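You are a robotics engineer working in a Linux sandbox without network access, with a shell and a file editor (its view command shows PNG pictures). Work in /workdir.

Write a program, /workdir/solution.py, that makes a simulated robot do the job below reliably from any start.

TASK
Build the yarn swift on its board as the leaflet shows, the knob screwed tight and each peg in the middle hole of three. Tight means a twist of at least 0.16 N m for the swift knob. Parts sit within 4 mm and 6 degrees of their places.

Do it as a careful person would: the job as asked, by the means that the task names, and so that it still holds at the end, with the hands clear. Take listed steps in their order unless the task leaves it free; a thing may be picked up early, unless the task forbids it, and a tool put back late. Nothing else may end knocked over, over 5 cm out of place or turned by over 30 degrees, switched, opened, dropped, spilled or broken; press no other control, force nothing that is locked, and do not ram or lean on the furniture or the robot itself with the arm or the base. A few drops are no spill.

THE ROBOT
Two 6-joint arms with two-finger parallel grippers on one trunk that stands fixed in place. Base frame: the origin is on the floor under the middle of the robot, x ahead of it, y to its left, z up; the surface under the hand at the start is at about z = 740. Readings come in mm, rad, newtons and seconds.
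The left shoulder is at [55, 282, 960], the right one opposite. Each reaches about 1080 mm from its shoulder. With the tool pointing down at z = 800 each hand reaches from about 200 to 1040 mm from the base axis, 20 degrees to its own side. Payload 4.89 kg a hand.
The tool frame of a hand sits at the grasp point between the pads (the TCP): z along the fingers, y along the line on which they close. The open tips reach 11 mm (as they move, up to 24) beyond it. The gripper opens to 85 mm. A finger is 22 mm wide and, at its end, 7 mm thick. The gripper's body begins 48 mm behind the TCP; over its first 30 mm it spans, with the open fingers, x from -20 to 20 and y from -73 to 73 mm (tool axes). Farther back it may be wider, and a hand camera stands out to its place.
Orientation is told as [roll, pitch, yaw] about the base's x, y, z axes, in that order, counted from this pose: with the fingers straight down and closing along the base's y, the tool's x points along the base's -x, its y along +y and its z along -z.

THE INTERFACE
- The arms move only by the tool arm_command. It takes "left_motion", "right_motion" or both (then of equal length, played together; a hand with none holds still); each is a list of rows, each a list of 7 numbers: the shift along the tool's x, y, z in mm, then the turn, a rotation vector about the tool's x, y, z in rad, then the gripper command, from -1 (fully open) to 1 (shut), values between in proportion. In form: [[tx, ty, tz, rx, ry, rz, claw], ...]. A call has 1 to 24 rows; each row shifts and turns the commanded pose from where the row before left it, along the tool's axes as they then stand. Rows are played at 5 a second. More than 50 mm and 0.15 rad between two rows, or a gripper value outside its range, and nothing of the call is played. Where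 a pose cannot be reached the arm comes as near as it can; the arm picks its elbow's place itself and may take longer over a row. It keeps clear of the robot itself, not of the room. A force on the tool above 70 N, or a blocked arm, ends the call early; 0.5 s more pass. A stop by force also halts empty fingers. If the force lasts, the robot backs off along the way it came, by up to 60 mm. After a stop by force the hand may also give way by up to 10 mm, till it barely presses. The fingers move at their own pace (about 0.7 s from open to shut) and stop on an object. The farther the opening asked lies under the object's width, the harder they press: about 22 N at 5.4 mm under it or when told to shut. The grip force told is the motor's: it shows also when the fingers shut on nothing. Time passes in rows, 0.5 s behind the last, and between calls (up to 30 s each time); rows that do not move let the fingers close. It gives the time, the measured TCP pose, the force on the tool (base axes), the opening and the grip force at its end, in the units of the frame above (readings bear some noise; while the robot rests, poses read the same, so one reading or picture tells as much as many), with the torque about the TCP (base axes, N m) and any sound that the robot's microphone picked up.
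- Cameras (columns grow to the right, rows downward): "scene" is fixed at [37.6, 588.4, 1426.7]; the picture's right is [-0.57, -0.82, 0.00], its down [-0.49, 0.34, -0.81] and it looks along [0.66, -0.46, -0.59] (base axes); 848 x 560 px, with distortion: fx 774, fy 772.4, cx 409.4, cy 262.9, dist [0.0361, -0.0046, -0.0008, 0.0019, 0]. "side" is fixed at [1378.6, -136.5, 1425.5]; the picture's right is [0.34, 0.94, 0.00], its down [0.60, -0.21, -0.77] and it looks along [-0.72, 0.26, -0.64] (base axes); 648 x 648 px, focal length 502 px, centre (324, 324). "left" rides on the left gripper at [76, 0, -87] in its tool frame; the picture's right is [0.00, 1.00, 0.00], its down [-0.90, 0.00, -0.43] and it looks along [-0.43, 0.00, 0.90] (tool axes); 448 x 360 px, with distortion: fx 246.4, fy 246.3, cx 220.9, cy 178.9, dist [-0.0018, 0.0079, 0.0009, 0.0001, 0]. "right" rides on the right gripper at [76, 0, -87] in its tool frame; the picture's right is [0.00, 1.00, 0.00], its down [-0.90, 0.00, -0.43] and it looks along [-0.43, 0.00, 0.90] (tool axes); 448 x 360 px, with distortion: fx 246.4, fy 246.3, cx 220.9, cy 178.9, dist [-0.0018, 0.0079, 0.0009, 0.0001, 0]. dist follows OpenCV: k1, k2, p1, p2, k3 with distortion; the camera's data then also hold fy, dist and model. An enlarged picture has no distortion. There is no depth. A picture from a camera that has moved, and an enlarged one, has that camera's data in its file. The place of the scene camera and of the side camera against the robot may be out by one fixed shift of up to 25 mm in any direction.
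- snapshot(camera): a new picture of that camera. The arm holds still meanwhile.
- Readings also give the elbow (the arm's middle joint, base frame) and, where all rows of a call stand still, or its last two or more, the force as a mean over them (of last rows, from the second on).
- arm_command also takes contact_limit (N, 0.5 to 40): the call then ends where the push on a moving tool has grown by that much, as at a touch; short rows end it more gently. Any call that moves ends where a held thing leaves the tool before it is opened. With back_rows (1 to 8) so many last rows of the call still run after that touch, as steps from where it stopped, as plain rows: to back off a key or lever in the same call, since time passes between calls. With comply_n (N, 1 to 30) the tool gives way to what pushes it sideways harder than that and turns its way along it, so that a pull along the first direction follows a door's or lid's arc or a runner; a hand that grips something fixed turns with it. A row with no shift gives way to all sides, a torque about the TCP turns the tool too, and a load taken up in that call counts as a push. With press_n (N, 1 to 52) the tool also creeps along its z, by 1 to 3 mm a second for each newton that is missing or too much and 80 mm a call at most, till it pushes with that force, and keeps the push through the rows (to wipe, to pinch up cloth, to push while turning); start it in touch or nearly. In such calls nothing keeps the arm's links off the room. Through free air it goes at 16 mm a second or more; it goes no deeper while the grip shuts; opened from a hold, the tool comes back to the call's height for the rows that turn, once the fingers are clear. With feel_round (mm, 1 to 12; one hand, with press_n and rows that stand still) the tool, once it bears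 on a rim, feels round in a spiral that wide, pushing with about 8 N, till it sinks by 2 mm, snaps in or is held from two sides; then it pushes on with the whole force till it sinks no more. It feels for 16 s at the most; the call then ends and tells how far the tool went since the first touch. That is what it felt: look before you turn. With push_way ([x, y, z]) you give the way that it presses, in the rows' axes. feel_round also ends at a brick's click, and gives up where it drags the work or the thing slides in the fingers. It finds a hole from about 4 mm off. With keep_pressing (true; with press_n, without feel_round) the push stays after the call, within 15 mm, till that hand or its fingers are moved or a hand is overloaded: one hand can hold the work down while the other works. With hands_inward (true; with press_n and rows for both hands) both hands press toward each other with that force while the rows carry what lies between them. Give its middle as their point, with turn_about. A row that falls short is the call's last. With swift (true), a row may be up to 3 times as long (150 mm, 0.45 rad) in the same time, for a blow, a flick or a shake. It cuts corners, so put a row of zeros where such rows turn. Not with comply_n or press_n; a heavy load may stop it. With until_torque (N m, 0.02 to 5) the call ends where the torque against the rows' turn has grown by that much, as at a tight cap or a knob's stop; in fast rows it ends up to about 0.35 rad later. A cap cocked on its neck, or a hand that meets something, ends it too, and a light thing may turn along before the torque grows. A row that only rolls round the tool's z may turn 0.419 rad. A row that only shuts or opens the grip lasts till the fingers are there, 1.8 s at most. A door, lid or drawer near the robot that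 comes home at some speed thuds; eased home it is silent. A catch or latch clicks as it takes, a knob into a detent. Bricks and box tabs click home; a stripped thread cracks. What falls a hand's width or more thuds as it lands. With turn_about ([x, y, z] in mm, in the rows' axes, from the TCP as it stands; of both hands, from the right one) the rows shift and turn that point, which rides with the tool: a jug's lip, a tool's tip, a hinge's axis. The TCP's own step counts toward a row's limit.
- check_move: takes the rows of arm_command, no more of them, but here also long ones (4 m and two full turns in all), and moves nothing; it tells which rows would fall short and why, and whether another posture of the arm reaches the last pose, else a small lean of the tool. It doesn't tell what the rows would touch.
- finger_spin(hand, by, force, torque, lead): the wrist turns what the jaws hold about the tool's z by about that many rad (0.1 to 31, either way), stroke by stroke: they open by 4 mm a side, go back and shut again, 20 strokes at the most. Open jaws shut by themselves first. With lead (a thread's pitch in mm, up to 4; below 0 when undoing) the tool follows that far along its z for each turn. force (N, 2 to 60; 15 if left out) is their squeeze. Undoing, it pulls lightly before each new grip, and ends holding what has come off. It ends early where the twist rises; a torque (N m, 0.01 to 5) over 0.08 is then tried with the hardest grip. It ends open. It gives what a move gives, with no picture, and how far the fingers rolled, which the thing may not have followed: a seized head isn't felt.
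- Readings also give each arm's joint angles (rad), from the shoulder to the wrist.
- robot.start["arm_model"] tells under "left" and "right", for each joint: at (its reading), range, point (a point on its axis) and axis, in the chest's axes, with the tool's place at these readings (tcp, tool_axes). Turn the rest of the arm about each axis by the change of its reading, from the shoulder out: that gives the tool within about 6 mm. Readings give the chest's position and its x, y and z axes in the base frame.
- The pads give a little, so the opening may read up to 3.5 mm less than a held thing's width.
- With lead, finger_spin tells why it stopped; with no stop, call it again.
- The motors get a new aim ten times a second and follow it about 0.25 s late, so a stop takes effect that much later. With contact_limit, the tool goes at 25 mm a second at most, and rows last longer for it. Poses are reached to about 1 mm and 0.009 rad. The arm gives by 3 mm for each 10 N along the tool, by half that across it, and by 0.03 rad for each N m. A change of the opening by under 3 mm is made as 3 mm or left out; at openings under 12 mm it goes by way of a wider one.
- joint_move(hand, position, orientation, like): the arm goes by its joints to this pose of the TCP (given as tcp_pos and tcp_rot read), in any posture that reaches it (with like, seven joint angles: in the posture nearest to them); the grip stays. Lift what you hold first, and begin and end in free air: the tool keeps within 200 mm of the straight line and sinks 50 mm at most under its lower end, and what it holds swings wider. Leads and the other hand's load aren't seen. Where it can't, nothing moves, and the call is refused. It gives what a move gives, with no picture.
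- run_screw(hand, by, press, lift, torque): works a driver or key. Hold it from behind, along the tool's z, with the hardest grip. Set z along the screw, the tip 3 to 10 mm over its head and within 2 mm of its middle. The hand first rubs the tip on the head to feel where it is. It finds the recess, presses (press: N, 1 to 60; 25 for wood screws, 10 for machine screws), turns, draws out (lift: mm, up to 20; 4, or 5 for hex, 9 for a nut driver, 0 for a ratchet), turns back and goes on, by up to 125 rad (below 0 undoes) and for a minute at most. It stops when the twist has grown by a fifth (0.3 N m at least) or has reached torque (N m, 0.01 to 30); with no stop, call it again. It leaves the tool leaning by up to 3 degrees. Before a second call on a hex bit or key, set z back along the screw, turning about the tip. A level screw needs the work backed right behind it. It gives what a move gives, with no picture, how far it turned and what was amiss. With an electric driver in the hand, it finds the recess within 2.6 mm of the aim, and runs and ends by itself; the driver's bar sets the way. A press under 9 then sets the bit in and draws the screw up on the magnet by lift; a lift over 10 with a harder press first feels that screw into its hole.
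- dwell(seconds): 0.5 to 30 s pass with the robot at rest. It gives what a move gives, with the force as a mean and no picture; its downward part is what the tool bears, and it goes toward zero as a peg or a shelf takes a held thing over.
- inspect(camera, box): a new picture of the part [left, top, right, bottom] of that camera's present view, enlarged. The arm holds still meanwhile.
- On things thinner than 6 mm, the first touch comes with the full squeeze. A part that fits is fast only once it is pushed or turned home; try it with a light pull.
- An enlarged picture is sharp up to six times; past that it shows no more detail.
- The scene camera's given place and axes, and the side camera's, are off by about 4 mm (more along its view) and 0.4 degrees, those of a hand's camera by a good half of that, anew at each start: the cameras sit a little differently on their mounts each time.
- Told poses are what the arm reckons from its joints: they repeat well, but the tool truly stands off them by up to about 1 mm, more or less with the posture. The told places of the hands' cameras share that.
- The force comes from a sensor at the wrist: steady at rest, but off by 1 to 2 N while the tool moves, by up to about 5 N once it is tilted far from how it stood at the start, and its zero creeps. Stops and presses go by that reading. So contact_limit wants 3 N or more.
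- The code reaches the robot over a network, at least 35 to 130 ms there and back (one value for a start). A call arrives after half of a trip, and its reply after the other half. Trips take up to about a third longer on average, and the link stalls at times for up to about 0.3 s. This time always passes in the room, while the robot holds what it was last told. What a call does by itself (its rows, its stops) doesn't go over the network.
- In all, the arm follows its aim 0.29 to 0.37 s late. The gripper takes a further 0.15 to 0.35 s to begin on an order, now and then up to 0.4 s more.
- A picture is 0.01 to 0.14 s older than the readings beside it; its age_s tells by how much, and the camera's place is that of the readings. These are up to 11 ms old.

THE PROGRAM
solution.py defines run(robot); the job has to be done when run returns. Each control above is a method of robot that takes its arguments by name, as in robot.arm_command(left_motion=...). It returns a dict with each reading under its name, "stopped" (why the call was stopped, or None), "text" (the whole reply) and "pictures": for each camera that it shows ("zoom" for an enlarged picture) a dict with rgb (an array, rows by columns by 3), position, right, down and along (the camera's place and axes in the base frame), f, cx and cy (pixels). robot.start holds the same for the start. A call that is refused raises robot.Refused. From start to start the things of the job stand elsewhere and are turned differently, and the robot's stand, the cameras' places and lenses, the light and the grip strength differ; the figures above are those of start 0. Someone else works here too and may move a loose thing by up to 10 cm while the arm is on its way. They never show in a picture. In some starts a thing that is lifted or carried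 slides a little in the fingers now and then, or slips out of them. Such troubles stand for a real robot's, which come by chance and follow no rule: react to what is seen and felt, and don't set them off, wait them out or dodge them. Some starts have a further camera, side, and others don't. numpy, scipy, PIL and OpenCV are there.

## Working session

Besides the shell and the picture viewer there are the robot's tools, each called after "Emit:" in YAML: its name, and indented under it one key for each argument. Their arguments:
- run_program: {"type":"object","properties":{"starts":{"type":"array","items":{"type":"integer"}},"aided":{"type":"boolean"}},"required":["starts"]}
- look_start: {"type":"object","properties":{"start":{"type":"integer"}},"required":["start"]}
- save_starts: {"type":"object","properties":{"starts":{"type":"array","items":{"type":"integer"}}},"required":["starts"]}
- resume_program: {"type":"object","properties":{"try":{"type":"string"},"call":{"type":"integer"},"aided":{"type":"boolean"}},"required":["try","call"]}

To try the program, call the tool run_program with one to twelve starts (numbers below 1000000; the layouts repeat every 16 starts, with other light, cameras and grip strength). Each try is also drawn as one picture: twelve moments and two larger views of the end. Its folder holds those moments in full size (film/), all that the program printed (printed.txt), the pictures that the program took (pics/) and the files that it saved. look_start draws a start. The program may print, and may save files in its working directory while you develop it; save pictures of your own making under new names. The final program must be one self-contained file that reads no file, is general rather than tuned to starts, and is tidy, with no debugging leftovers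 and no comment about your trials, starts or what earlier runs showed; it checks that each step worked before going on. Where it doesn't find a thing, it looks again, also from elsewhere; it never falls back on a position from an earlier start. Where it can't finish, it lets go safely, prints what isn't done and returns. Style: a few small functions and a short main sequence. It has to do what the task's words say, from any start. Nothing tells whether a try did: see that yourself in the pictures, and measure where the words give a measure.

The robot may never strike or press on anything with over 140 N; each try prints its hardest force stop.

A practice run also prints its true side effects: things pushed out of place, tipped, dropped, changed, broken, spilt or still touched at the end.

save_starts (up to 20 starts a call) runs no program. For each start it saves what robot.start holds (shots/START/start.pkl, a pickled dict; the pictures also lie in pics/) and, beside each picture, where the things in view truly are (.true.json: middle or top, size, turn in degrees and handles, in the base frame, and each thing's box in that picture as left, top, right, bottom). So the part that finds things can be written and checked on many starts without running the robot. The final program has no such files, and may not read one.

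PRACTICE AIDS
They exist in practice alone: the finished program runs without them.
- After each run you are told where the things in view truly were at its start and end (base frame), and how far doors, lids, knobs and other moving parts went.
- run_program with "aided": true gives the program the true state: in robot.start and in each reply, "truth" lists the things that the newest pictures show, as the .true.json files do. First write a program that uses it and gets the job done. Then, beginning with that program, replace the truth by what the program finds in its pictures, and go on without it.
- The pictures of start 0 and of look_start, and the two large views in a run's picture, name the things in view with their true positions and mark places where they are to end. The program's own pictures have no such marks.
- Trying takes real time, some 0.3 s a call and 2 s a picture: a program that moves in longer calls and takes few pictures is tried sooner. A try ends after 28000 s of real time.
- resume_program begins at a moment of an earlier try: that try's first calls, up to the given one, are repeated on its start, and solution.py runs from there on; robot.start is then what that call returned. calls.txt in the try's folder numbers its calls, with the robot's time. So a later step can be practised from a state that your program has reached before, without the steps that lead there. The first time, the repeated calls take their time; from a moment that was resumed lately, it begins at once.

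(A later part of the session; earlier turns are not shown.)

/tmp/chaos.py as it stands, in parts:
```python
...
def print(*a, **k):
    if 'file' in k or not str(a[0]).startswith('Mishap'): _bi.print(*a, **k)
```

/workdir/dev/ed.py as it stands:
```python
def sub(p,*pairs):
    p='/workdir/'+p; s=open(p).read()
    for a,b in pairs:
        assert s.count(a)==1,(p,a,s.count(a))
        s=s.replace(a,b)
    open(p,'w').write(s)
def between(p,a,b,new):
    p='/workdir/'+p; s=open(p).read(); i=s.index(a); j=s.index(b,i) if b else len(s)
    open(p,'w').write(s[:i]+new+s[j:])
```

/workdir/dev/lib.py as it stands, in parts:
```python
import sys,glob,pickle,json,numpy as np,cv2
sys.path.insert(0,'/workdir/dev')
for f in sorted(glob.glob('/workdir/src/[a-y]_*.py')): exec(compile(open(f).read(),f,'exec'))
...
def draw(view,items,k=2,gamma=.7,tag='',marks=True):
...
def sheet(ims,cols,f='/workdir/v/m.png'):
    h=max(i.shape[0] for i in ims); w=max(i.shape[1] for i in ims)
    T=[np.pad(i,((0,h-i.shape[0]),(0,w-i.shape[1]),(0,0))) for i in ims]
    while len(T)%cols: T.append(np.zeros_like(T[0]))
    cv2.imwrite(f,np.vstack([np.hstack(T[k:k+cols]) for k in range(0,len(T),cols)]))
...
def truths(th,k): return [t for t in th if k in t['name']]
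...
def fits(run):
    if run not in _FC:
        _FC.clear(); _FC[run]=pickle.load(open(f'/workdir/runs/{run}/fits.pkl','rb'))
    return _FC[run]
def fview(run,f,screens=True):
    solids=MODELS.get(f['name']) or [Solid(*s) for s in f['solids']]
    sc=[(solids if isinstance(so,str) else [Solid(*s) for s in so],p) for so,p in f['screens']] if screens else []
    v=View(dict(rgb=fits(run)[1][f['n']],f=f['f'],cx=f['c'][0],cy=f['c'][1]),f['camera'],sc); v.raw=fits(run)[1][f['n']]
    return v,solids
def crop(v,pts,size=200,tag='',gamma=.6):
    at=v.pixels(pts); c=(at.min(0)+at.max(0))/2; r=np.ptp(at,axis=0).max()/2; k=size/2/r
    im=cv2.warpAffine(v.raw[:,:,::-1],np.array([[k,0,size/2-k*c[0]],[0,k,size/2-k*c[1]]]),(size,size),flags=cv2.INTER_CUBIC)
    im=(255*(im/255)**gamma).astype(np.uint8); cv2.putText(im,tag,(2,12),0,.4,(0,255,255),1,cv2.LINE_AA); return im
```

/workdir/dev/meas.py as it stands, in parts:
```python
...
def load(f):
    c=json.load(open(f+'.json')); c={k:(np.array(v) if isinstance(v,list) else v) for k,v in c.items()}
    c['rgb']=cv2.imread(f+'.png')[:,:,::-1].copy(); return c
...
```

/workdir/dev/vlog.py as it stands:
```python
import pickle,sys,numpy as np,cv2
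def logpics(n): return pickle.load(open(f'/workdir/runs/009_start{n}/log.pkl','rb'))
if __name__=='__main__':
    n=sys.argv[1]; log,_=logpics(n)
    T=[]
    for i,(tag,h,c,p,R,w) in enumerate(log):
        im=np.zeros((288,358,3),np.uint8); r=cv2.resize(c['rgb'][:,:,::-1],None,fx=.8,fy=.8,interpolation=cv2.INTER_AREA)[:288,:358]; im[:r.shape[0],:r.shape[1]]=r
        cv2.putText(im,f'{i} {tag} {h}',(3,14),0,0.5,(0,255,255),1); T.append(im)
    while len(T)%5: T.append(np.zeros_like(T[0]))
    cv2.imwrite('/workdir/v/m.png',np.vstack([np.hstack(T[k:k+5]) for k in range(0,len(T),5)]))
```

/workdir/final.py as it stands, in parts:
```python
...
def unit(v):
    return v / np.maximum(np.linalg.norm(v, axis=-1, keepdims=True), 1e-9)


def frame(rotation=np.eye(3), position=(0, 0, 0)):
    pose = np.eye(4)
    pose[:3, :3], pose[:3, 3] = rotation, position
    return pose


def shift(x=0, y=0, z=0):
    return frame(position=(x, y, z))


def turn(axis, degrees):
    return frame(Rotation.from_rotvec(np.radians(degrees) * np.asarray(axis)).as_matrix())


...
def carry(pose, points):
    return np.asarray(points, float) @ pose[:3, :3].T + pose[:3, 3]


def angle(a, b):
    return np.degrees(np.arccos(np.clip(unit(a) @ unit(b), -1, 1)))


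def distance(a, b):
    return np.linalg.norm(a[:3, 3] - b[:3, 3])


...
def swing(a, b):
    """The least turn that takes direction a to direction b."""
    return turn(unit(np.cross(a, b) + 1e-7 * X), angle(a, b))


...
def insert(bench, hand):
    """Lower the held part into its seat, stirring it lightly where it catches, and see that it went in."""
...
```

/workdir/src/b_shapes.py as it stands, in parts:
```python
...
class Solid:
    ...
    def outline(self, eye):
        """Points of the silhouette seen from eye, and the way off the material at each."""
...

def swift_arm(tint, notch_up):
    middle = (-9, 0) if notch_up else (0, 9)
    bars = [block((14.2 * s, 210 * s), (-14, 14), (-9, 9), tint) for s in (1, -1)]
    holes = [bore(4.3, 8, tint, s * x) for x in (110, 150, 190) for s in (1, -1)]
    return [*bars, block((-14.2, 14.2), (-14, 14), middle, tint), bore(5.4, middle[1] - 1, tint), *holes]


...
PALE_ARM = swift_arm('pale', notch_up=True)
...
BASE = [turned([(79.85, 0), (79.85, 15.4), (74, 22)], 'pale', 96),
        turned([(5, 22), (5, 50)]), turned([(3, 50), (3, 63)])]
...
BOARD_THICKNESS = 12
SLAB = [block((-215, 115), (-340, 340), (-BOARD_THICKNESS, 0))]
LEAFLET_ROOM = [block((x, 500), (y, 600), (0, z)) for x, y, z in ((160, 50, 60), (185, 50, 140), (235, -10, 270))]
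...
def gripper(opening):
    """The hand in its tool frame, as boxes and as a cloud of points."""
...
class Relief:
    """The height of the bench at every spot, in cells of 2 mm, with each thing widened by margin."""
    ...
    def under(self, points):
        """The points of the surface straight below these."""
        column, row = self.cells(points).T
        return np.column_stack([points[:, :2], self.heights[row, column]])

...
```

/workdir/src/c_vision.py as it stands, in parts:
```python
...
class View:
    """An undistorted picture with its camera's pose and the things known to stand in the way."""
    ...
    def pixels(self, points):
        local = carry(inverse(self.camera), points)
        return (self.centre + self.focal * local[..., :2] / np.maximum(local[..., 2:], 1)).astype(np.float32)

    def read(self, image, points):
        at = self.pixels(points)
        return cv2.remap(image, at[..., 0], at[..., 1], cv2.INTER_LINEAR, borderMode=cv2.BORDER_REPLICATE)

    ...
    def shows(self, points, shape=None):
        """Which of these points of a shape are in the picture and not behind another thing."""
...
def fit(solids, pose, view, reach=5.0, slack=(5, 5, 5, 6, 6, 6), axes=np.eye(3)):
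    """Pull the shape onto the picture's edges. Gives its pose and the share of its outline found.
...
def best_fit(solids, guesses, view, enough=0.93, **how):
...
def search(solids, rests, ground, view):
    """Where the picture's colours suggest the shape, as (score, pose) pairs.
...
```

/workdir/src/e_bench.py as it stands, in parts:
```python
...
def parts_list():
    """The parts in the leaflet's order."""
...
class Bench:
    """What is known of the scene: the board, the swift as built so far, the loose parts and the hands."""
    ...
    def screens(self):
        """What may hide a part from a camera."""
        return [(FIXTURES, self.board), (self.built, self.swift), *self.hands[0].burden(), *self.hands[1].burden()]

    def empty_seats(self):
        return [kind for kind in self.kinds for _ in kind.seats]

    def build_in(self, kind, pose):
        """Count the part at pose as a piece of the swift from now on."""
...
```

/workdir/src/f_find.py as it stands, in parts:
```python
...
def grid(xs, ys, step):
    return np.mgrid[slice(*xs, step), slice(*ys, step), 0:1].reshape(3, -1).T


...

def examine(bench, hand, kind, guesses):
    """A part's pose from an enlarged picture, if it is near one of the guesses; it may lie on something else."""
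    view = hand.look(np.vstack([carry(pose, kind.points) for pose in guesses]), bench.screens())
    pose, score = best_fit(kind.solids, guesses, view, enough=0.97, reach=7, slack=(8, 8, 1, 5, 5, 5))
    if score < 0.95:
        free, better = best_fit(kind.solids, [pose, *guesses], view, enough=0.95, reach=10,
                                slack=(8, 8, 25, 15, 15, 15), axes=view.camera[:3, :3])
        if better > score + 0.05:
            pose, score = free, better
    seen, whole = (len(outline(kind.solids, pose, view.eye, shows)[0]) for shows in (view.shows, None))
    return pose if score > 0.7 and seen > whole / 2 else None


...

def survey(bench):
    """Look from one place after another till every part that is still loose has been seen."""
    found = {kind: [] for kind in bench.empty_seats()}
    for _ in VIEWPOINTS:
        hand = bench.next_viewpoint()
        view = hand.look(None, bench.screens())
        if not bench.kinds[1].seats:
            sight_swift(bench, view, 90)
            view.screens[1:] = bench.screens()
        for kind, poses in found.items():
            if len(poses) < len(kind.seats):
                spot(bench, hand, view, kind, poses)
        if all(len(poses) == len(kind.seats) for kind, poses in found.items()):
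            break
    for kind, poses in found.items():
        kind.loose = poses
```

```bash
cd /workdir/dev && export OMP_NUM_THREADS=1 OPENBLAS_NUM_THREADS=1 && cat > /tmp/e.py <<'EOF'
import sys; sys.path.insert(0,'/workdir/dev')
from ed import *
between('src/f_find.py','def examine(','def survey(','''def look_alikes(pose, eye):
    """Poses of an arm that put its two ends in the same places of the picture as this one."""
    near, far = carry(pose, [-ARM_END, ARM_END]) - eye
    ends = [(near, far * ratio) for ratio in (1, 0.95, 1.05, 0.9, 1.11, 0.85, 1.18)]
    return [frame((swing(pose[:3, 0], b - a) @ pose)[:3, :3], eye + (a + b) * ARM_END[0] / np.linalg.norm(b - a))
            for a, b in ends]


def notch_shows(kind, pose, view):
    """How much darker than the wood beside it an arm looks where this pose has its notch open to the camera."""
    up, total = 1 if kind.solids is PALE_ARM else -1, 0
    for y, z, normal in [*((y, 9, Z) for y in (-10, -8, 8, 10)), (14, 5, Y), (-14, 5, -Y)]:
        line = carry(pose, [(x, y, z * up) for x in range(-24, 25, 2)])
        facing = pose[:3, :3] @ (normal * (1, 1, up)) @ unit(view.eye - line[12])
        if facing > 0 and view.shows(line).all():
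            colours = np.log(view.read(view.rgb, line[None])[0] + 6)
            odd = [abs(colours[5:20] - beside.mean(0)).mean(1).max() for beside in (colours[:4], colours[-4:])]
            total += facing * (min(*odd, 0.4) - 0.17)
    return total


def examine(bench, hand, kind, hints):
    """A part's pose from an enlarged picture, if it is near one of the hints; it may lie on something else."""
    def evidence(result):
        return (result[1] - 0.5) * outline(kind.solids, result[0], view.eye, view.shows)[3].sum()

    view = hand.look(np.vstack([carry(pose, kind.points) for pose in hints]), bench.screens())
    loosely = dict(reach=10, slack=(8, 8, 25, 15, 15, 15), axes=view.camera[:3, :3])
    pose, score = best_fit(kind.solids, hints, view, enough=0.97, reach=7, slack=(8, 8, 1, 5, 5, 5))
    if kind.round and score < 0.95:
        free, better = best_fit(kind.solids, [pose, *hints], view, enough=0.95, **loosely)
        pose, score = (free, better) if better > score + 0.05 else (pose, score)
    elif not kind.round:
        for guesses in ([pose, *hints[:4]], [pose @ shift(x) for x in (-30, -15, 15, 30)], None):
            if score < 0.95 or abs(pose[2, 2]) < 0.9:
                results = [fit(kind.solids, guess @ turn(X, roll), view, **loosely)
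                           for guess in guesses or look_alikes(pose, view.eye) for roll in (0, 90, 180, 270)]
                pose, score = max((pose, score), *results, key=evidence)
        pose = max(pose, pose @ turn(X, 180), key=lambda pose: notch_shows(kind, pose, view) + 0.03 * pose[2, 2])
    seen, whole = (len(outline(kind.solids, pose, view.eye, shows)[0]) for shows in (view.shows, None))
    return pose if score > 0.7 and seen > whole / 2 else None


def spot(bench, hand, view, kind, found):
    """Add to found the parts of this kind that the view shows."""
    relief = Relief([(SLAB + BASE[:1] + LEAFLET_ROOM[1:], bench.board)], bench.board[2, 3] - BOARD_THICKNESS, 0)
    ground = relief.under(carry(bench.board, grid((-300, 340), (-500, 500), 3)))
    rests = kind.rests(24) if kind.round else [rest for rest in kind.rests(3) if rest[2, 2] > 0.5]
    results = search(kind.solids, rests, ground[ground[:, 2] < bench.board[2, 3] + 50], view)
    hints = [pose for score, pose in sorted(results, key=lambda result: -result[0]) if score > 0.15]
    if kind is bench.empty_seats()[0]:
        hints.insert(0, bench.swift @ kind.seats[0])
    tried = list(found)
    for hint in hints:
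        if len(found) == len(kind.seats) or len(tried) > len(found) + 3:
            break
        if all(distance(hint, pose) > 2 * kind.width for pose in tried):
            tried.append(hint)
            pose = examine(bench, hand, kind, [pose for pose in hints if distance(hint, pose) < 2 * kind.width][:18])
            if pose is not None and all(distance(pose, other) > 12 for other in found):
                found.append(pose)


''')
sub('src/b_shapes.py',("def swift_arm(","ARM_END = 210 * X\n\n\ndef swift_arm("))
EOF
python /tmp/e.py; cat > sv.py <<'EOF'
"""offline survey test: sv.py kinds runs..."""
from lib import *
import os,time
class MockHand:
    def __init__(s,run,sv):
        s.sv=sv; F,P=fits(run); s.pics=[dict(rgb=sv['rgb'],f=sv['f'],cx=sv['c'][0],cy=sv['c'][1])]; done=set()
        for f in F:
            if f['n'] not in done and np.allclose(f['camera'],sv['camera'],atol=.3) and abs(f['camera'][:3,:3]-sv['camera'][:3,:3]).max()<.001 and 0<f['n']-sv['n']<30:
                done.add(f['n']); s.pics.append(dict(rgb=P[f['n']],f=f['f'],cx=f['c'][0],cy=f['c'][1]))
    def look(s,points,screens):
        best=s.pics[0]
        if points is not None:
            for p in s.pics[1:]:
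                v=View.__new__(View); v.focal=p['f']; v.centre=np.array([p['cx'],p['cy']]); v.camera=s.sv['camera']; at=v.pixels(points)
                if ((at>0)&(at<(448,360))).all(1).mean()>.97 and p['f']>best['f']: best=p
        s.view=View(best,s.sv['camera'],[(gripper(round(s.sv['width']))[0],s.sv['grip']),*screens]); s.view.raw=best['rgb']
        return s.view
def mock_bench(sv):
    b=Bench.__new__(Bench); b.kinds,b.built=parts_list(),list(BASE); b.board=sv['board']; b.swift=sv['swift']
    b.hands=[type('H',(),dict(burden=lambda s:[]))()]*2
    for k in b.empty_seats()[:8-sv['left']]: b.build_in(k,b.swift@k.seats[0])
    return b
if __name__=='__main__':
    names=sys.argv[1].split(','); ims=[]; tally=collections.Counter(); _f=fit; last={}
    _ex=examine
    for run in sorted(os.listdir('/workdir/runs')):
        if not any(run.startswith(a) if '_' not in a else run==a for a in sys.argv[2:]) or not os.path.exists(f'/workdir/runs/{run}/surveys.pkl'): continue
        cnt=collections.Counter()
        for sv in pickle.load(open(f'/workdir/runs/{run}/surveys.pkl','rb')):
            b=mock_bench(sv); h=MockHand(run,sv)
            for kind in b.kinds:
                nm=kind.name.split()[0]
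                if nm not in names or not kind.seats: continue
                T=truths(sv['truth'],nm)
                key=(nm,str([(t['centre'],t['tilt']) for t in T]),tuple(np.round(sv['camera'][:3,3],-1)))
                cnt[key]+=1
                if cnt[key]>1 or not T: continue
                t0=time.time(); v=h.look(None,b.screens()); found=[]; spot(b,h,v,kind,found); dt=time.time()-t0
                for pose in found:
                    t=min(T,key=lambda t:np.linalg.norm(pose[:3,3]-t['centre'])); e=np.linalg.norm(pose[:3,3]-t['centre']); tl=angle(pose[:3,2],Z); d=abs(tl-t['tilt'])
                    if nm=='washer': d=min(d,abs(180-tl-t['tilt']))
                    ok=e<5 and d<8; tally[nm,'ok' if ok else 'BAD']+=1
                    if not ok:
                        vv=h.look(carry(pose,kind.points),b.screens()); sc=fit(kind.solids,pose,vv,reach=1)[1]
                        print(run,sv['n'],nm,'BAD',pose[:3,3],'tilt %.0f'%tl,'score %.2f'%sc,'true',t['centre'],t['tilt'],'%.1fs'%dt); ims.append(draw(vv,[(kind.solids,pose)],1,tag='%s %d'%(run,sv['n'])))
                if len(found)<len(kind.seats):
                    for t in T:
                        c=np.array([t['centre']],float)
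                        if all(np.linalg.norm(p[:3,3]-c)>10 for p in found) and v.shows(c)[0] and (nm!='peg' or t['centre'][2]<820):
                            tally[nm,'miss']+=1; print(run,sv['n'],nm,'miss',t['centre'],t['tilt'],'%.1fs'%dt)
                            im=draw(v,[],1,tag='%s %d miss'%(run,sv['n'])); cv2.circle(im,tuple(int(a) for a in v.pixels(c)[0]),14,(0,0,255),1); ims.append(im)
    print(tally)
    if ims: sheet(ims[:16],4)
EOF
time python sv.py pale,dark 012
```

```text
Still running in the background as job /tmp/bash_jobs.1000/c1db5862b69b (pid 4161).
```

```bash
cat /tmp/bash_jobs.1000/c1db5862b69b/stdout /tmp/bash_jobs.1000/c1db5862b69b/stderr; top -bn1 | head -12
```

```text
top - 02:41:25 up  3:34,  0 users,  load average: 1.00, 0.92, 1.00
Tasks: 82 total, 2 running, 80 sleep, 0 d-sleep, 0 stopped, 0 zombie
%Cpu(s): 50.0 us,  2.4 sy,  0.0 ni, 47.6 id,  0.0 wa,  0.0 hi,  0.0 si,  0.0 st 
MiB Mem :   3984.7 total,   3260.3 free,    527.4 used,    424.4 buff/cache     
MiB Swap:      0.0 total,      0.0 free,      0.0 used.   3457.4 avail Mem 

  PID USER      PR  NI    VIRT    RES    SHR S  %CPU  %MEM     TIME+ COMMAND
 4166 agent     20   0  534280 231364  47464 R 100.0   5.7   9:51.54 python3.13
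 2825 root      20   0       0      0      0 I   4.9   0.0   0:42.21 kdamond.0
    1 root      10 -10   65828  13564  10036 S   0.0   0.3   0:56.08 process_a+
    2 root      20   0       0      0      0 S   0.0   0.0   0:00.02 kthreadd
    3 root      20   0       0      0      0 S   0.0   0.0   0:00.00 pool_work+
```

```bash
cat /tmp/bash_jobs.1000/c1db5862b69b/stdout /tmp/bash_jobs.1000/c1db5862b69b/stderr
```

```text
012_start0 21 dark BAD [540.89  25.79 742.17] tilt 12 score 0.69 true [549.0, 54.0, 761.0] 0 7.9s
012_start0 40 dark BAD [553.19 109.38 783.24] tilt 27 score 0.70 true [547.0, 54.0, 761.0] 0 7.7s
012_start0 56 pale BAD [575.53 -43.21 764.47] tilt 179 score 0.82 true [578.0, 1.0, 761.0] 0 14.5s
012_start0 61 pale BAD [581.5    2.72 759.33] tilt 9 score 0.99 true [578.0, 1.0, 761.0] 0 20.0s
012_start0 63 dark BAD [550.17  52.25 763.5 ] tilt 147 score 0.88 true [547.0, 54.0, 761.0] 0 8.6s
012_start0 75 dark BAD [551.98 111.99 756.35] tilt 59 score 0.62 true [547.0, 54.0, 761.0] 0 10.5s
012_start0 77 dark BAD [547.13  54.18 759.13] tilt 179 score 0.88 true [547.0, 54.0, 761.0] 0 9.0s
012_start1 5 dark BAD [584.5  -60.5  757.85] tilt 8 score 0.97 true [585.0, -60.0, 760.0] 20 4.8s
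012_start1 18 dark BAD [583.32 -65.23 756.11] tilt 20 score 0.93 true [585.0, -60.0, 760.0] 20 11.1s
012_start1 49 pale BAD [ 646.04 -102.85  764.35] tilt 178 score 0.75 true [642.0, -16.0, 761.0] 180 17.1s
012_start1 56 dark BAD [583.61 -60.52 761.23] tilt 5 score 0.99 true [585.0, -60.0, 760.0] 20 4.7s
012_start1 73 pale BAD [624.21 -16.64 761.45] tilt 10 score 0.99 true [626.0, -15.0, 761.0] 0 11.1s
012_start1 73 dark BAD [563.14 -68.42 743.39] tilt 5 score 0.93 true [566.0, -62.0, 749.0] 0 6.0s
012_start1 96 dark BAD [563.06 -61.34 747.84] tilt 18 score 0.97 true [566.0, -62.0, 749.0] 0 5.5s
012_start1 105 pale BAD [ 670.62 -107.15  761.25] tilt 169 score 0.72 true [669.0, -188.0, 761.0] 180 11.9s
012_start1 195 dark BAD [561.91 -67.66 745.35] tilt 18 score 0.98 true [566.0, -62.0, 749.0] 0 8.7s
012_start1 197 dark BAD [563.14 -60.91 746.98] tilt 18 score 0.96 true [566.0, -62.0, 749.0] 0 7.9s
012_start12 18 pale BAD [633.3  -54.93 743.6 ] tilt 7 score 0.78 true [635.0, -40.0, 761.0] 0 10.1s
012_start12 37 dark BAD [573.99  16.38 764.92] tilt 1 score 0.59 true [575.0, -40.0, 761.0] 0 7.7s
012_start12 54 pale BAD [636.49 -38.84 761.4 ] tilt 9 score 0.98 true [635.0, -39.0, 761.0] 0 9.2s
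012_start12 54 dark BAD [575.48 -83.31 756.25] tilt 2 score 0.72 true [575.0, -40.0, 761.0] 0 6.4s
012_start12 63 pale BAD [642.92  23.34 745.08] tilt 161 score 0.90 true [631.0, -21.0, 761.0] 180 13.0s
012_start12 74 pale BAD [631.5  -20.12 761.48] tilt 169 score 1.00 true [631.0, -21.0, 761.0] 180 10.3s
012_start12 77 pale BAD [640.68  61.78 783.82] tilt 176 score 0.80 true [631.0, -21.0, 761.0] 180 14.2s
012_start12 92 pale BAD [619.83 -48.41 735.27] tilt 178 score 0.89 true [631.0, -21.0, 761.0] 180 16.8s
012_start12 100 dark BAD [569.17  16.85 769.03] tilt 42 score 0.61 true [571.0, -40.0, 761.0] 0 7.6s
012_start12 116 dark BAD [ 567.59 -118.24  772.41] tilt 78 score 0.65 true [571.0, -40.0, 761.0] 0 7.5s
012_start12 126 pale BAD [621.49 -18.29 745.6 ] tilt 79 score 0.80 true [615.0, -62.0, 766.0] 90 15.4s
012_start12 128 pale BAD [617.15 -61.87 764.69] tilt 81 score 0.94 true [615.0, -62.0, 766.0] 90 16.0s
012_start12 128 dark BAD [567.46 -88.44 770.03] tilt 2 score 0.73 true [571.0, -40.0, 761.0] 0 6.1s
012_start12 140 pale miss [615.0, -62.0, 766.0] 90 10.7s
012_start12 140 dark BAD [572.99  84.62 761.19] tilt 14 score 0.56 true [571.0, -40.0, 761.0] 0 8.2s
012_start12 142 pale BAD [614.75 -64.11 775.32] tilt 92 score 0.97 true [615.0, -62.0, 766.0] 90 12.4s
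012_start12 153 dark BAD [577.64  67.03 747.76] tilt 92 score 0.96 true [571.0, -40.0, 761.0] 0 8.6s
012_start13 33 pale BAD [585.17 -40.81 761.45] tilt 9 score 0.98 true [585.0, -40.0, 761.0] 0 2.1s
012_start13 33 dark BAD [524.03  32.25 765.65] tilt 2 score 0.58 true [525.0, -40.0, 761.0] 0 5.4s
012_start13 36 dark BAD [ 522.13 -117.35  767.13] tilt 79 score 0.56 true [525.0, -40.0, 761.0] 0 11.5s
012_start13 52 dark BAD [523.62 -47.21 759.55] tilt 100 score 0.92 true [525.0, -40.0, 761.0] 0 9.5s
012_start13 64 pale BAD [584.68 -40.72 761.54] tilt 9 score 1.00 true [585.0, -40.0, 761.0] 0 2.9s
012_start13 64 dark BAD [523.62  18.48 764.75] tilt 1 score 0.59 true [525.0, -40.0, 761.0] 0 8.4s
012_start13 134 dark BAD [ 523.95 -103.32  762.85] tilt 2 score 0.59 true [525.0, -40.0, 761.0] 0 11.0s
012_start13 167 dark BAD [ 518.73 -139.39  800.93] tilt 90 score 0.78 true [525.0, -40.0, 761.0] 0 8.0s
012_start14 18 dark BAD [620.89 -42.78 759.92] tilt 13 score 0.92 true [625.0, -40.0, 761.0] 0 9.9s
012_start14 39 pale BAD [806.8  -58.04 819.83] tilt 127 score 0.84 true [825.0, -42.0, 790.0] 131 9.7s
012_start14 39 dark BAD [626.18  31.13 768.09] tilt 2 score 0.59 true [625.0, -40.0, 761.0] 0 9.1s
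012_start14 52 pale BAD [803.97 -18.11 825.57] tilt 125 score 0.80 true [825.0, -42.0, 790.0] 131 10.2s
012_start14 52 dark BAD [ 625.1  -100.19  774.  ] tilt 68 score 0.58 true [625.0, -40.0, 761.0] 0 6.4s
012_start14 64 pale BAD [828.01 -42.28 784.71] tilt 131 score 0.85 true [825.0, -42.0, 790.0] 131 12.9s
012_start14 67 pale BAD [822.24 -40.75 795.85] tilt 129 score 0.92 true [825.0, -42.0, 790.0] 131 13.4s
012_start14 80 pale BAD [817.79 -77.31 788.28] tilt 76 score 0.91 true [825.0, -42.0, 790.0] 131 10.4s
012_start14 85 dark BAD [626.6   -2.12 768.86] tilt 2 score 0.76 true [625.0, -40.0, 761.0] 0 15.1s
012_start14 97 dark BAD [ 623.16 -119.4   773.22] tilt 79 score 0.64 true [625.0, -40.0, 761.0] 0 8.9s
012_start14 100 pale BAD [836.42 -43.29 783.98] tilt 158 score 0.95 true [832.0, -42.0, 788.0] 156 9.8s
012_start14 113 pale BAD [832.1  -46.55 783.96] tilt 158 score 0.98 true [832.0, -42.0, 788.0] 156 10.5s
012_start2 18 dark BAD [721.16 177.53 757.46] tilt 15 score 0.57 true [725.0, 60.0, 761.0] 0 9.7s
012_start2 21 dark BAD [723.14  62.52 757.9 ] tilt 12 score 0.99 true [725.0, 60.0, 761.0] 0 6.5s
012_start7 18 dark BAD [672.39 -38.29 764.92] tilt 11 score 0.92 true [675.0, -40.0, 761.0] 0 9.6s
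012_start7 21 pale BAD [590.83 -21.08 748.24] tilt 99 score 0.70 true [735.0, -40.0, 761.0] 0 11.7s
012_start7 21 dark BAD [674.18 -37.47 756.55] tilt 6 score 0.97 true [675.0, -40.0, 761.0] 0 9.8s
012_start7 40 dark BAD [674.03  18.98 766.49] tilt 1 score 0.61 true [675.0, -40.0, 761.0] 0 5.8s
012_start7 55 dark BAD [ 673.25 -130.34  777.6 ] tilt 99 score 0.86 true [675.0, -40.0, 761.0] 0 6.0s
012_start9 18 dark BAD [620.   226.53 754.74] tilt 15 score 0.55 true [625.0, 110.0, 761.0] 0 5.6s
012_start9 32 pale BAD [686.08 109.54 760.48] tilt 9 score 1.00 true [685.0, 110.0, 761.0] 0 3.4s
012_start9 32 dark BAD [624.89 149.47 765.83] tilt 2 score 0.74 true [625.0, 110.0, 761.0] 0 5.2s
012_start9 45 dark BAD [625.37  69.33 764.02] tilt 1 score 0.70 true [625.0, 110.0, 761.0] 0 4.7s
012_start9 64 dark BAD [619.83 233.23 763.31] tilt 15 score 0.56 true [625.0, 110.0, 761.0] 0 5.9s
012_start9 76 pale BAD [524.06 293.89 696.56] tilt 70 score 0.77 true [660.0, 262.0, 761.0] 0 9.2s
012_start9 120 pale BAD [533.25 274.12 720.15] tilt 70 score 0.77 true [660.0, 262.0, 761.0] 0 8.8s
012_start9 135 dark BAD [624.25  26.71 771.24] tilt 79 score 0.60 true [625.0, 110.0, 761.0] 0 5.3s
Counter({('pale', 'ok'): 55, ('dark', 'BAD'): 41, ('dark', 'ok'): 31, ('pale', 'BAD'): 27, ('pale', 'miss'): 1})

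real	21m31.671s
user	21m29.699s
sys	0m1.399s
```

View /workdir/v/m.png

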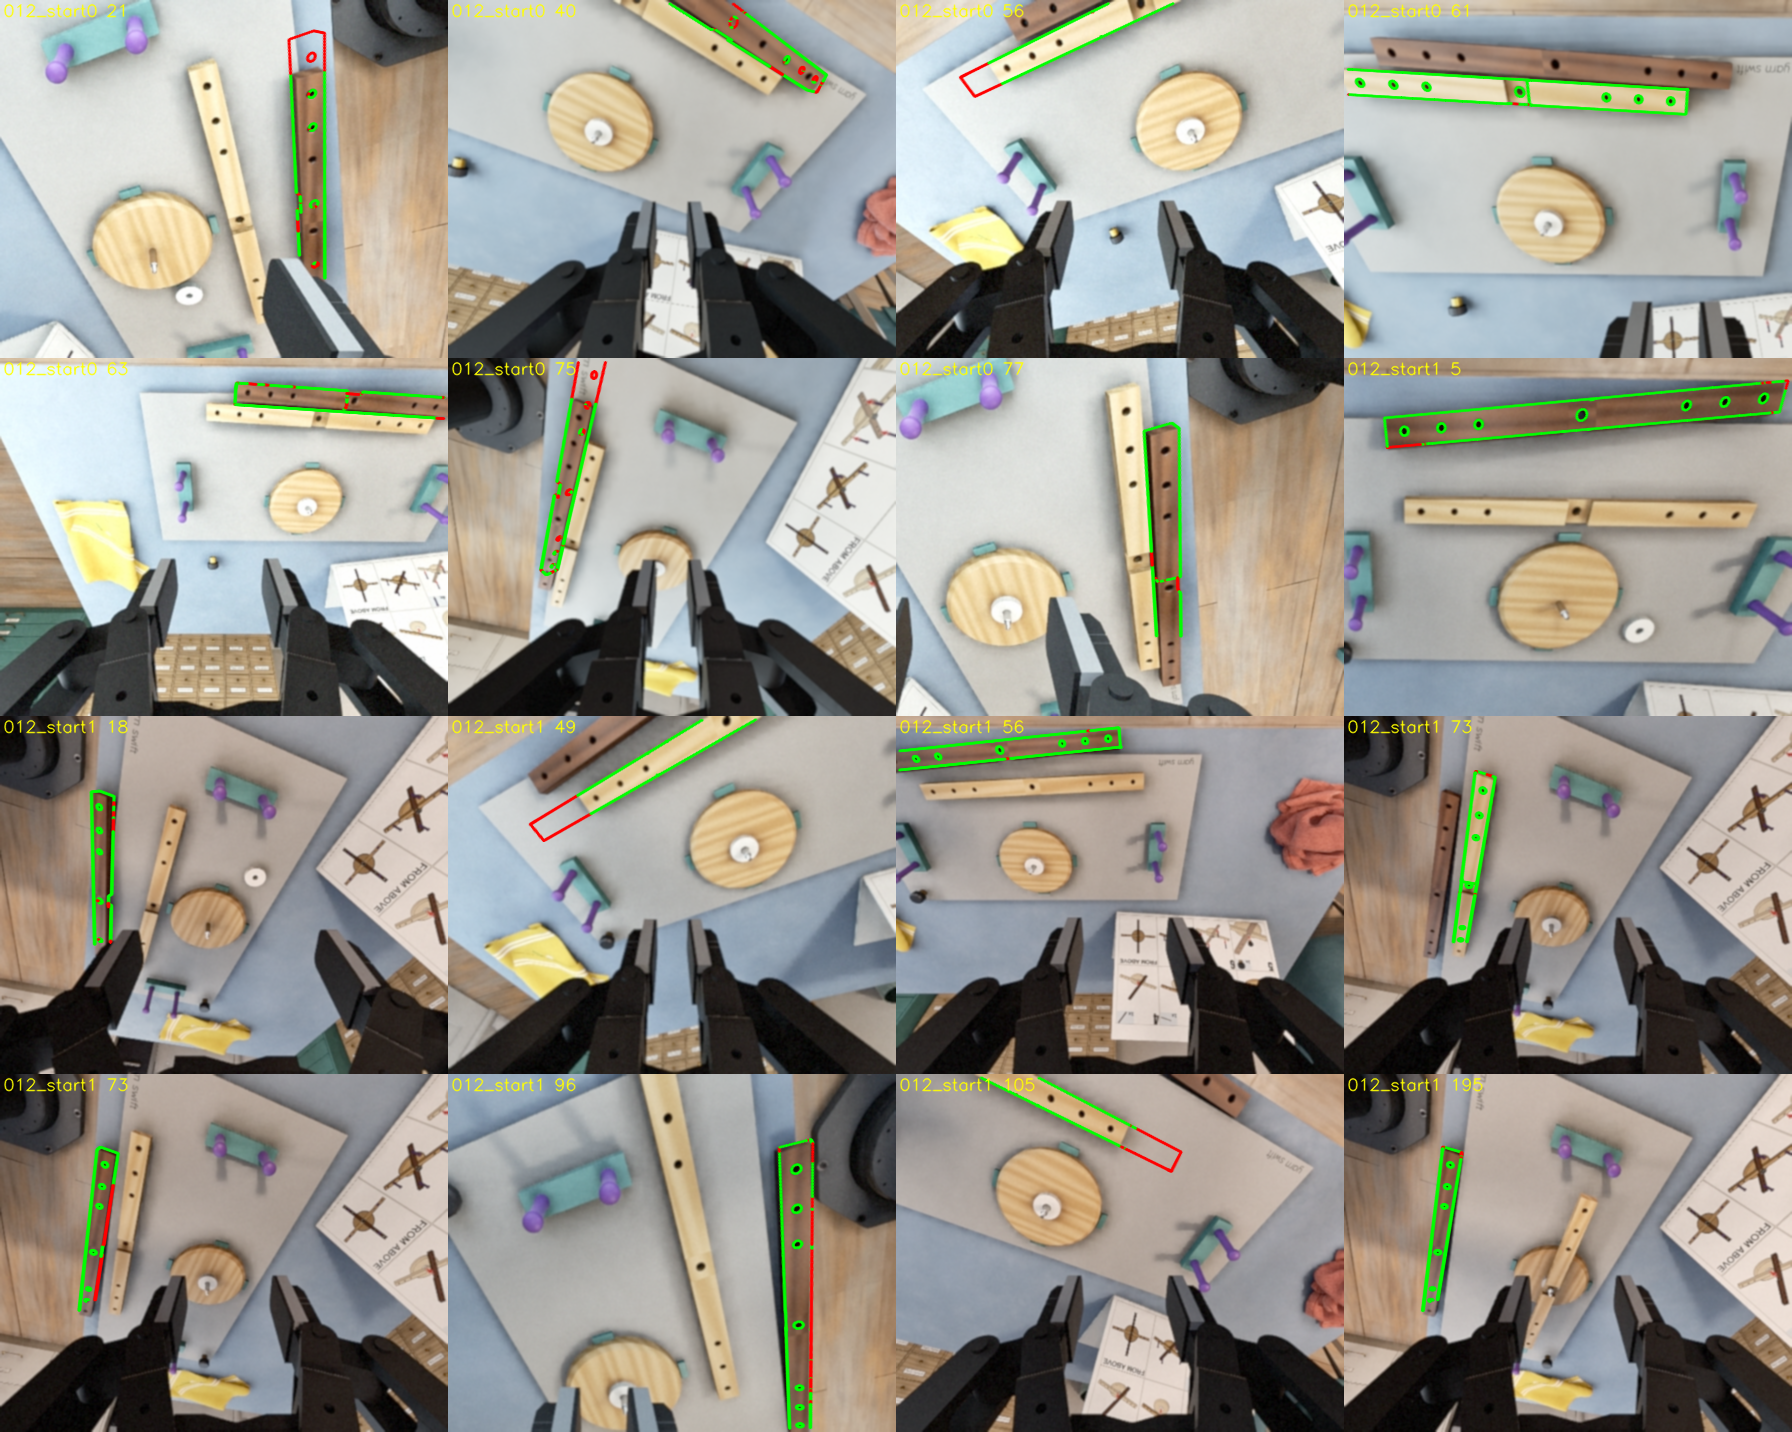

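```bash
cd /workdir/dev && export OMP_NUM_THREADS=1 OPENBLAS_NUM_THREADS=1 && cat > q3.py <<'EOF'
# notch statistics on true poses (flat arms, truth known)
from sv import *
R=collections.defaultdict(list); ims=[]
def lines(kind,pose,view):
    up=1 if kind.solids is PALE_ARM else -1; out=[]
    for y,z,normal in [*((y,9,Z) for y in (-10,-8,8,10)),(14,5,Y),(-14,5,-Y)]:
        line=carry(pose,[(x,y,z*up) for x in range(-24,25,2)])
        facing=pose[:3,:3]@(normal*(1,1,up))@unit(view.eye-line[12])
        colours=np.log(view.read(view.rgb,line[None])[0]+6)
        odd=[abs(colours[5:20]-b.mean(0)).mean(1).max() for b in (colours[:4],colours[-4:])]
        out.append((facing,min(odd)))
    return np.array(out)
K={k.name.split()[0]:k for k in parts_list()}
for run in sorted(os.listdir('/workdir/runs')):
    if run[:3] not in('011','012'): continue
    done=set(); cnt=collections.Counter()
    for f in fits(run)[0]:
        if f['name'] in('pale','dark') and f['truth'] and f['caller'] in('examine','spot','sight') and (f['n'],f['name']) not in done:
            t=f['truth'][0]; done.add((f['n'],f['name']))
            if t['tilt'] not in(0,180,90) or t['centre'][2]>770: continue
            key=(f['name'],str(t['centre']),tuple(np.round(f['camera'][:3,3],-1))); cnt[key]+=1
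            if cnt[key]>1: continue
            v,s=fview(run,f); T=shift(*t['centre'])@turn(Z,t['yaw'])@turn(X,t['tilt'])
            if not v.shows(carry(T,[(x,y,9) for x in(-24,0,24) for y in (-14,14)]),s).all(): continue
            T,sc=best_fit(s,[T,T@turn(X,180)][:1+(t['tilt']==90)],v,enough=1,reach=4,slack=(3,3,1,.5,.5,1))
            if sc<.75: continue
            k=K[f['name']]; a,b=lines(k,T,v),lines(k,T@turn(X,180),v); c='close' if f['caller']=='sight' else 'far'
            if t['tilt']!=90:
                for nm,L in(('real',a),('none',b)):
                    if L[0,0]>.1: R[f['name'],c,'top',nm].append((L[:4,1].min(),L[:4,1].mean()))
                    for q in L[4:]:
                        if q[0]>.3: R[f['name'],c,'side',nm].append((q[1],q[1]))
            else: print(run,f['n'],c,'%.2f'%sc,a.T,b.T,sep=' '); 
            if len(ims)<40 and (t['tilt'] or len(ims)%2): ims.append(crop(v,carry(T,[(x,y,9) for x in(-40,40) for y in (-14,14)]),150,'%s %s %d'%(f['name'],c,t['tilt']),1))
for k in sorted(R): v=np.array(R[k]); print(k,len(v),'min',np.percentile(v[:,0],[0,10,50,90,100]),'mean',np.percentile(v[:,1],[0,10,50,90,100]))
sheet(ims,10)
EOF
time python q3.py | tail -42 | cut -c1-200
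```

```text
011_start0 29 far 0.90 [[-0.07 -0.07 -0.07 -0.07  0.75 -0.77]
 [ 0.57  0.58  0.28  0.28  1.17  1.25]] [[ 0.04  0.04  0.04  0.04 -0.77  0.75]
 [ 0.05  0.06  0.1   0.1   0.07  0.12]]
011_start0 40 far 0.98 [[ 0.15  0.15  0.15  0.16  0.98 -0.98]
 [ 0.16  0.21  0.63  0.75  1.38  0.8 ]] [[-0.2  -0.2  -0.19 -0.19 -0.98  0.98]
 [ 0.02  0.04  0.11  0.11  0.3   0.11]]
011_start0 47 far 0.98 [[ 0.14  0.14  0.14  0.14  0.98 -0.99]
 [ 0.16  0.19  0.49  0.62  1.33  0.74]] [[-0.19 -0.19 -0.18 -0.18 -0.98  0.98]
 [ 0.03  0.04  0.11  0.12  0.1   0.11]]
011_start0 52 far 0.91 [[-0.27 -0.27 -0.27 -0.27 -0.91  0.9 ]
 [ 0.03  0.05  0.17  0.17  1.19  0.09]] [[ 0.24  0.24  0.24  0.24  0.9  -0.91]
 [ 0.21  0.31  1.11  1.2   1.68  0.56]]
011_start0 57 far 0.88 [[-0.26 -0.26 -0.26 -0.26 -0.91  0.9 ]
 [ 0.04  0.02  0.09  0.11  0.99  0.1 ]] [[ 0.23  0.23  0.23  0.23  0.9  -0.91]
 [ 0.23  0.27  0.66  0.81  1.1   0.45]]
011_start0 62 far 0.97 [[-0.06 -0.06 -0.06 -0.06  0.75 -0.77]
 [ 0.56  0.53  0.26  0.33  1.9   1.58]] [[ 0.03  0.03  0.03  0.03 -0.77  0.75]
 [ 0.07  0.07  0.07  0.08  0.05  0.08]]
011_start0 80 far 0.98 [[ 0.15  0.15  0.16  0.16  0.98 -0.98]
 [ 0.17  0.21  0.61  0.75  1.45  0.79]] [[-0.21 -0.21 -0.2  -0.2  -0.98  0.98]
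 [ 0.03  0.04  0.1   0.11  0.31  0.1 ]]
011_start0 275 far 0.99 [[ 0.14  0.14  0.14  0.14  0.98 -0.99]
 [ 0.15  0.17  0.5   0.63  1.33  0.77]] [[-0.19 -0.19 -0.18 -0.18 -0.98  0.98]
 [ 0.05  0.04  0.1   0.11  0.1   0.09]]
012_start12 101 far 0.96 [[-0.15 -0.15 -0.16 -0.16  0.98 -0.98]
 [ 0.72  0.75  0.64  0.57  1.1   1.19]] [[ 0.11  0.11  0.11  0.11 -0.98  0.98]
 [ 0.08  0.16  0.26  0.22  0.06  0.11]]
012_start12 129 far 0.87 [[-0.24 -0.24 -0.25 -0.25  0.92 -0.92]
 [ 0.52  0.61  0.67  0.59  0.84  0.19]] [[ 0.22  0.22  0.21  0.21 -0.93  0.92]
 [ 0.08  0.09  0.16  0.13  0.17  0.12]]
012_start12 143 far 0.77 [[ 0.08  0.08  0.08  0.08  0.76 -0.78]
 [ 0.25  0.29  0.85  0.93  1.68  1.09]] [[-0.12 -0.12 -0.11 -0.11 -0.78  0.76]
 [ 0.06  0.04  0.06  0.07  0.13  0.12]]
012_start12 160 far 0.99 [[-0.17 -0.17 -0.17 -0.18  0.99 -0.99]
 [ 0.99  0.95  0.7   0.62  0.99  0.93]] [[ 0.13  0.13  0.12  0.12 -0.99  0.99]
 [ 0.09  0.13  0.29  0.24  0.04  0.12]]
('dark', 'close', 'top', 'none') 8 min [0.04 0.05 0.09 0.15 0.16] mean [0.07 0.08 0.12 0.18 0.19]
('dark', 'far', 'top', 'none') 40 min [0.03 0.06 0.09 0.13 0.17] mean [0.08 0.12 0.15 0.2  0.21]
('pale', 'close', 'top', 'none') 3 min [0.03 0.03 0.05 0.05 0.05] mean [0.06 0.06 0.1  0.16 0.17]
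('pale', 'close', 'top', 'real') 20 min [0.26 0.41 0.91 1.94 2.05] mean [0.43 0.58 1.08 2.04 2.19]
('pale', 'far', 'top', 'none') 3 min [0.03 0.03 0.06 0.06 0.07] mean [0.06 0.06 0.08 0.1  0.1 ]
('pale', 'far', 'top', 'real') 34 min [0.21 0.26 0.43 0.71 0.79] mean [0.33 0.41 0.53 0.79 0.98]
real	0m26.697s
user	0m25.448s
sys	0m0.904s
```

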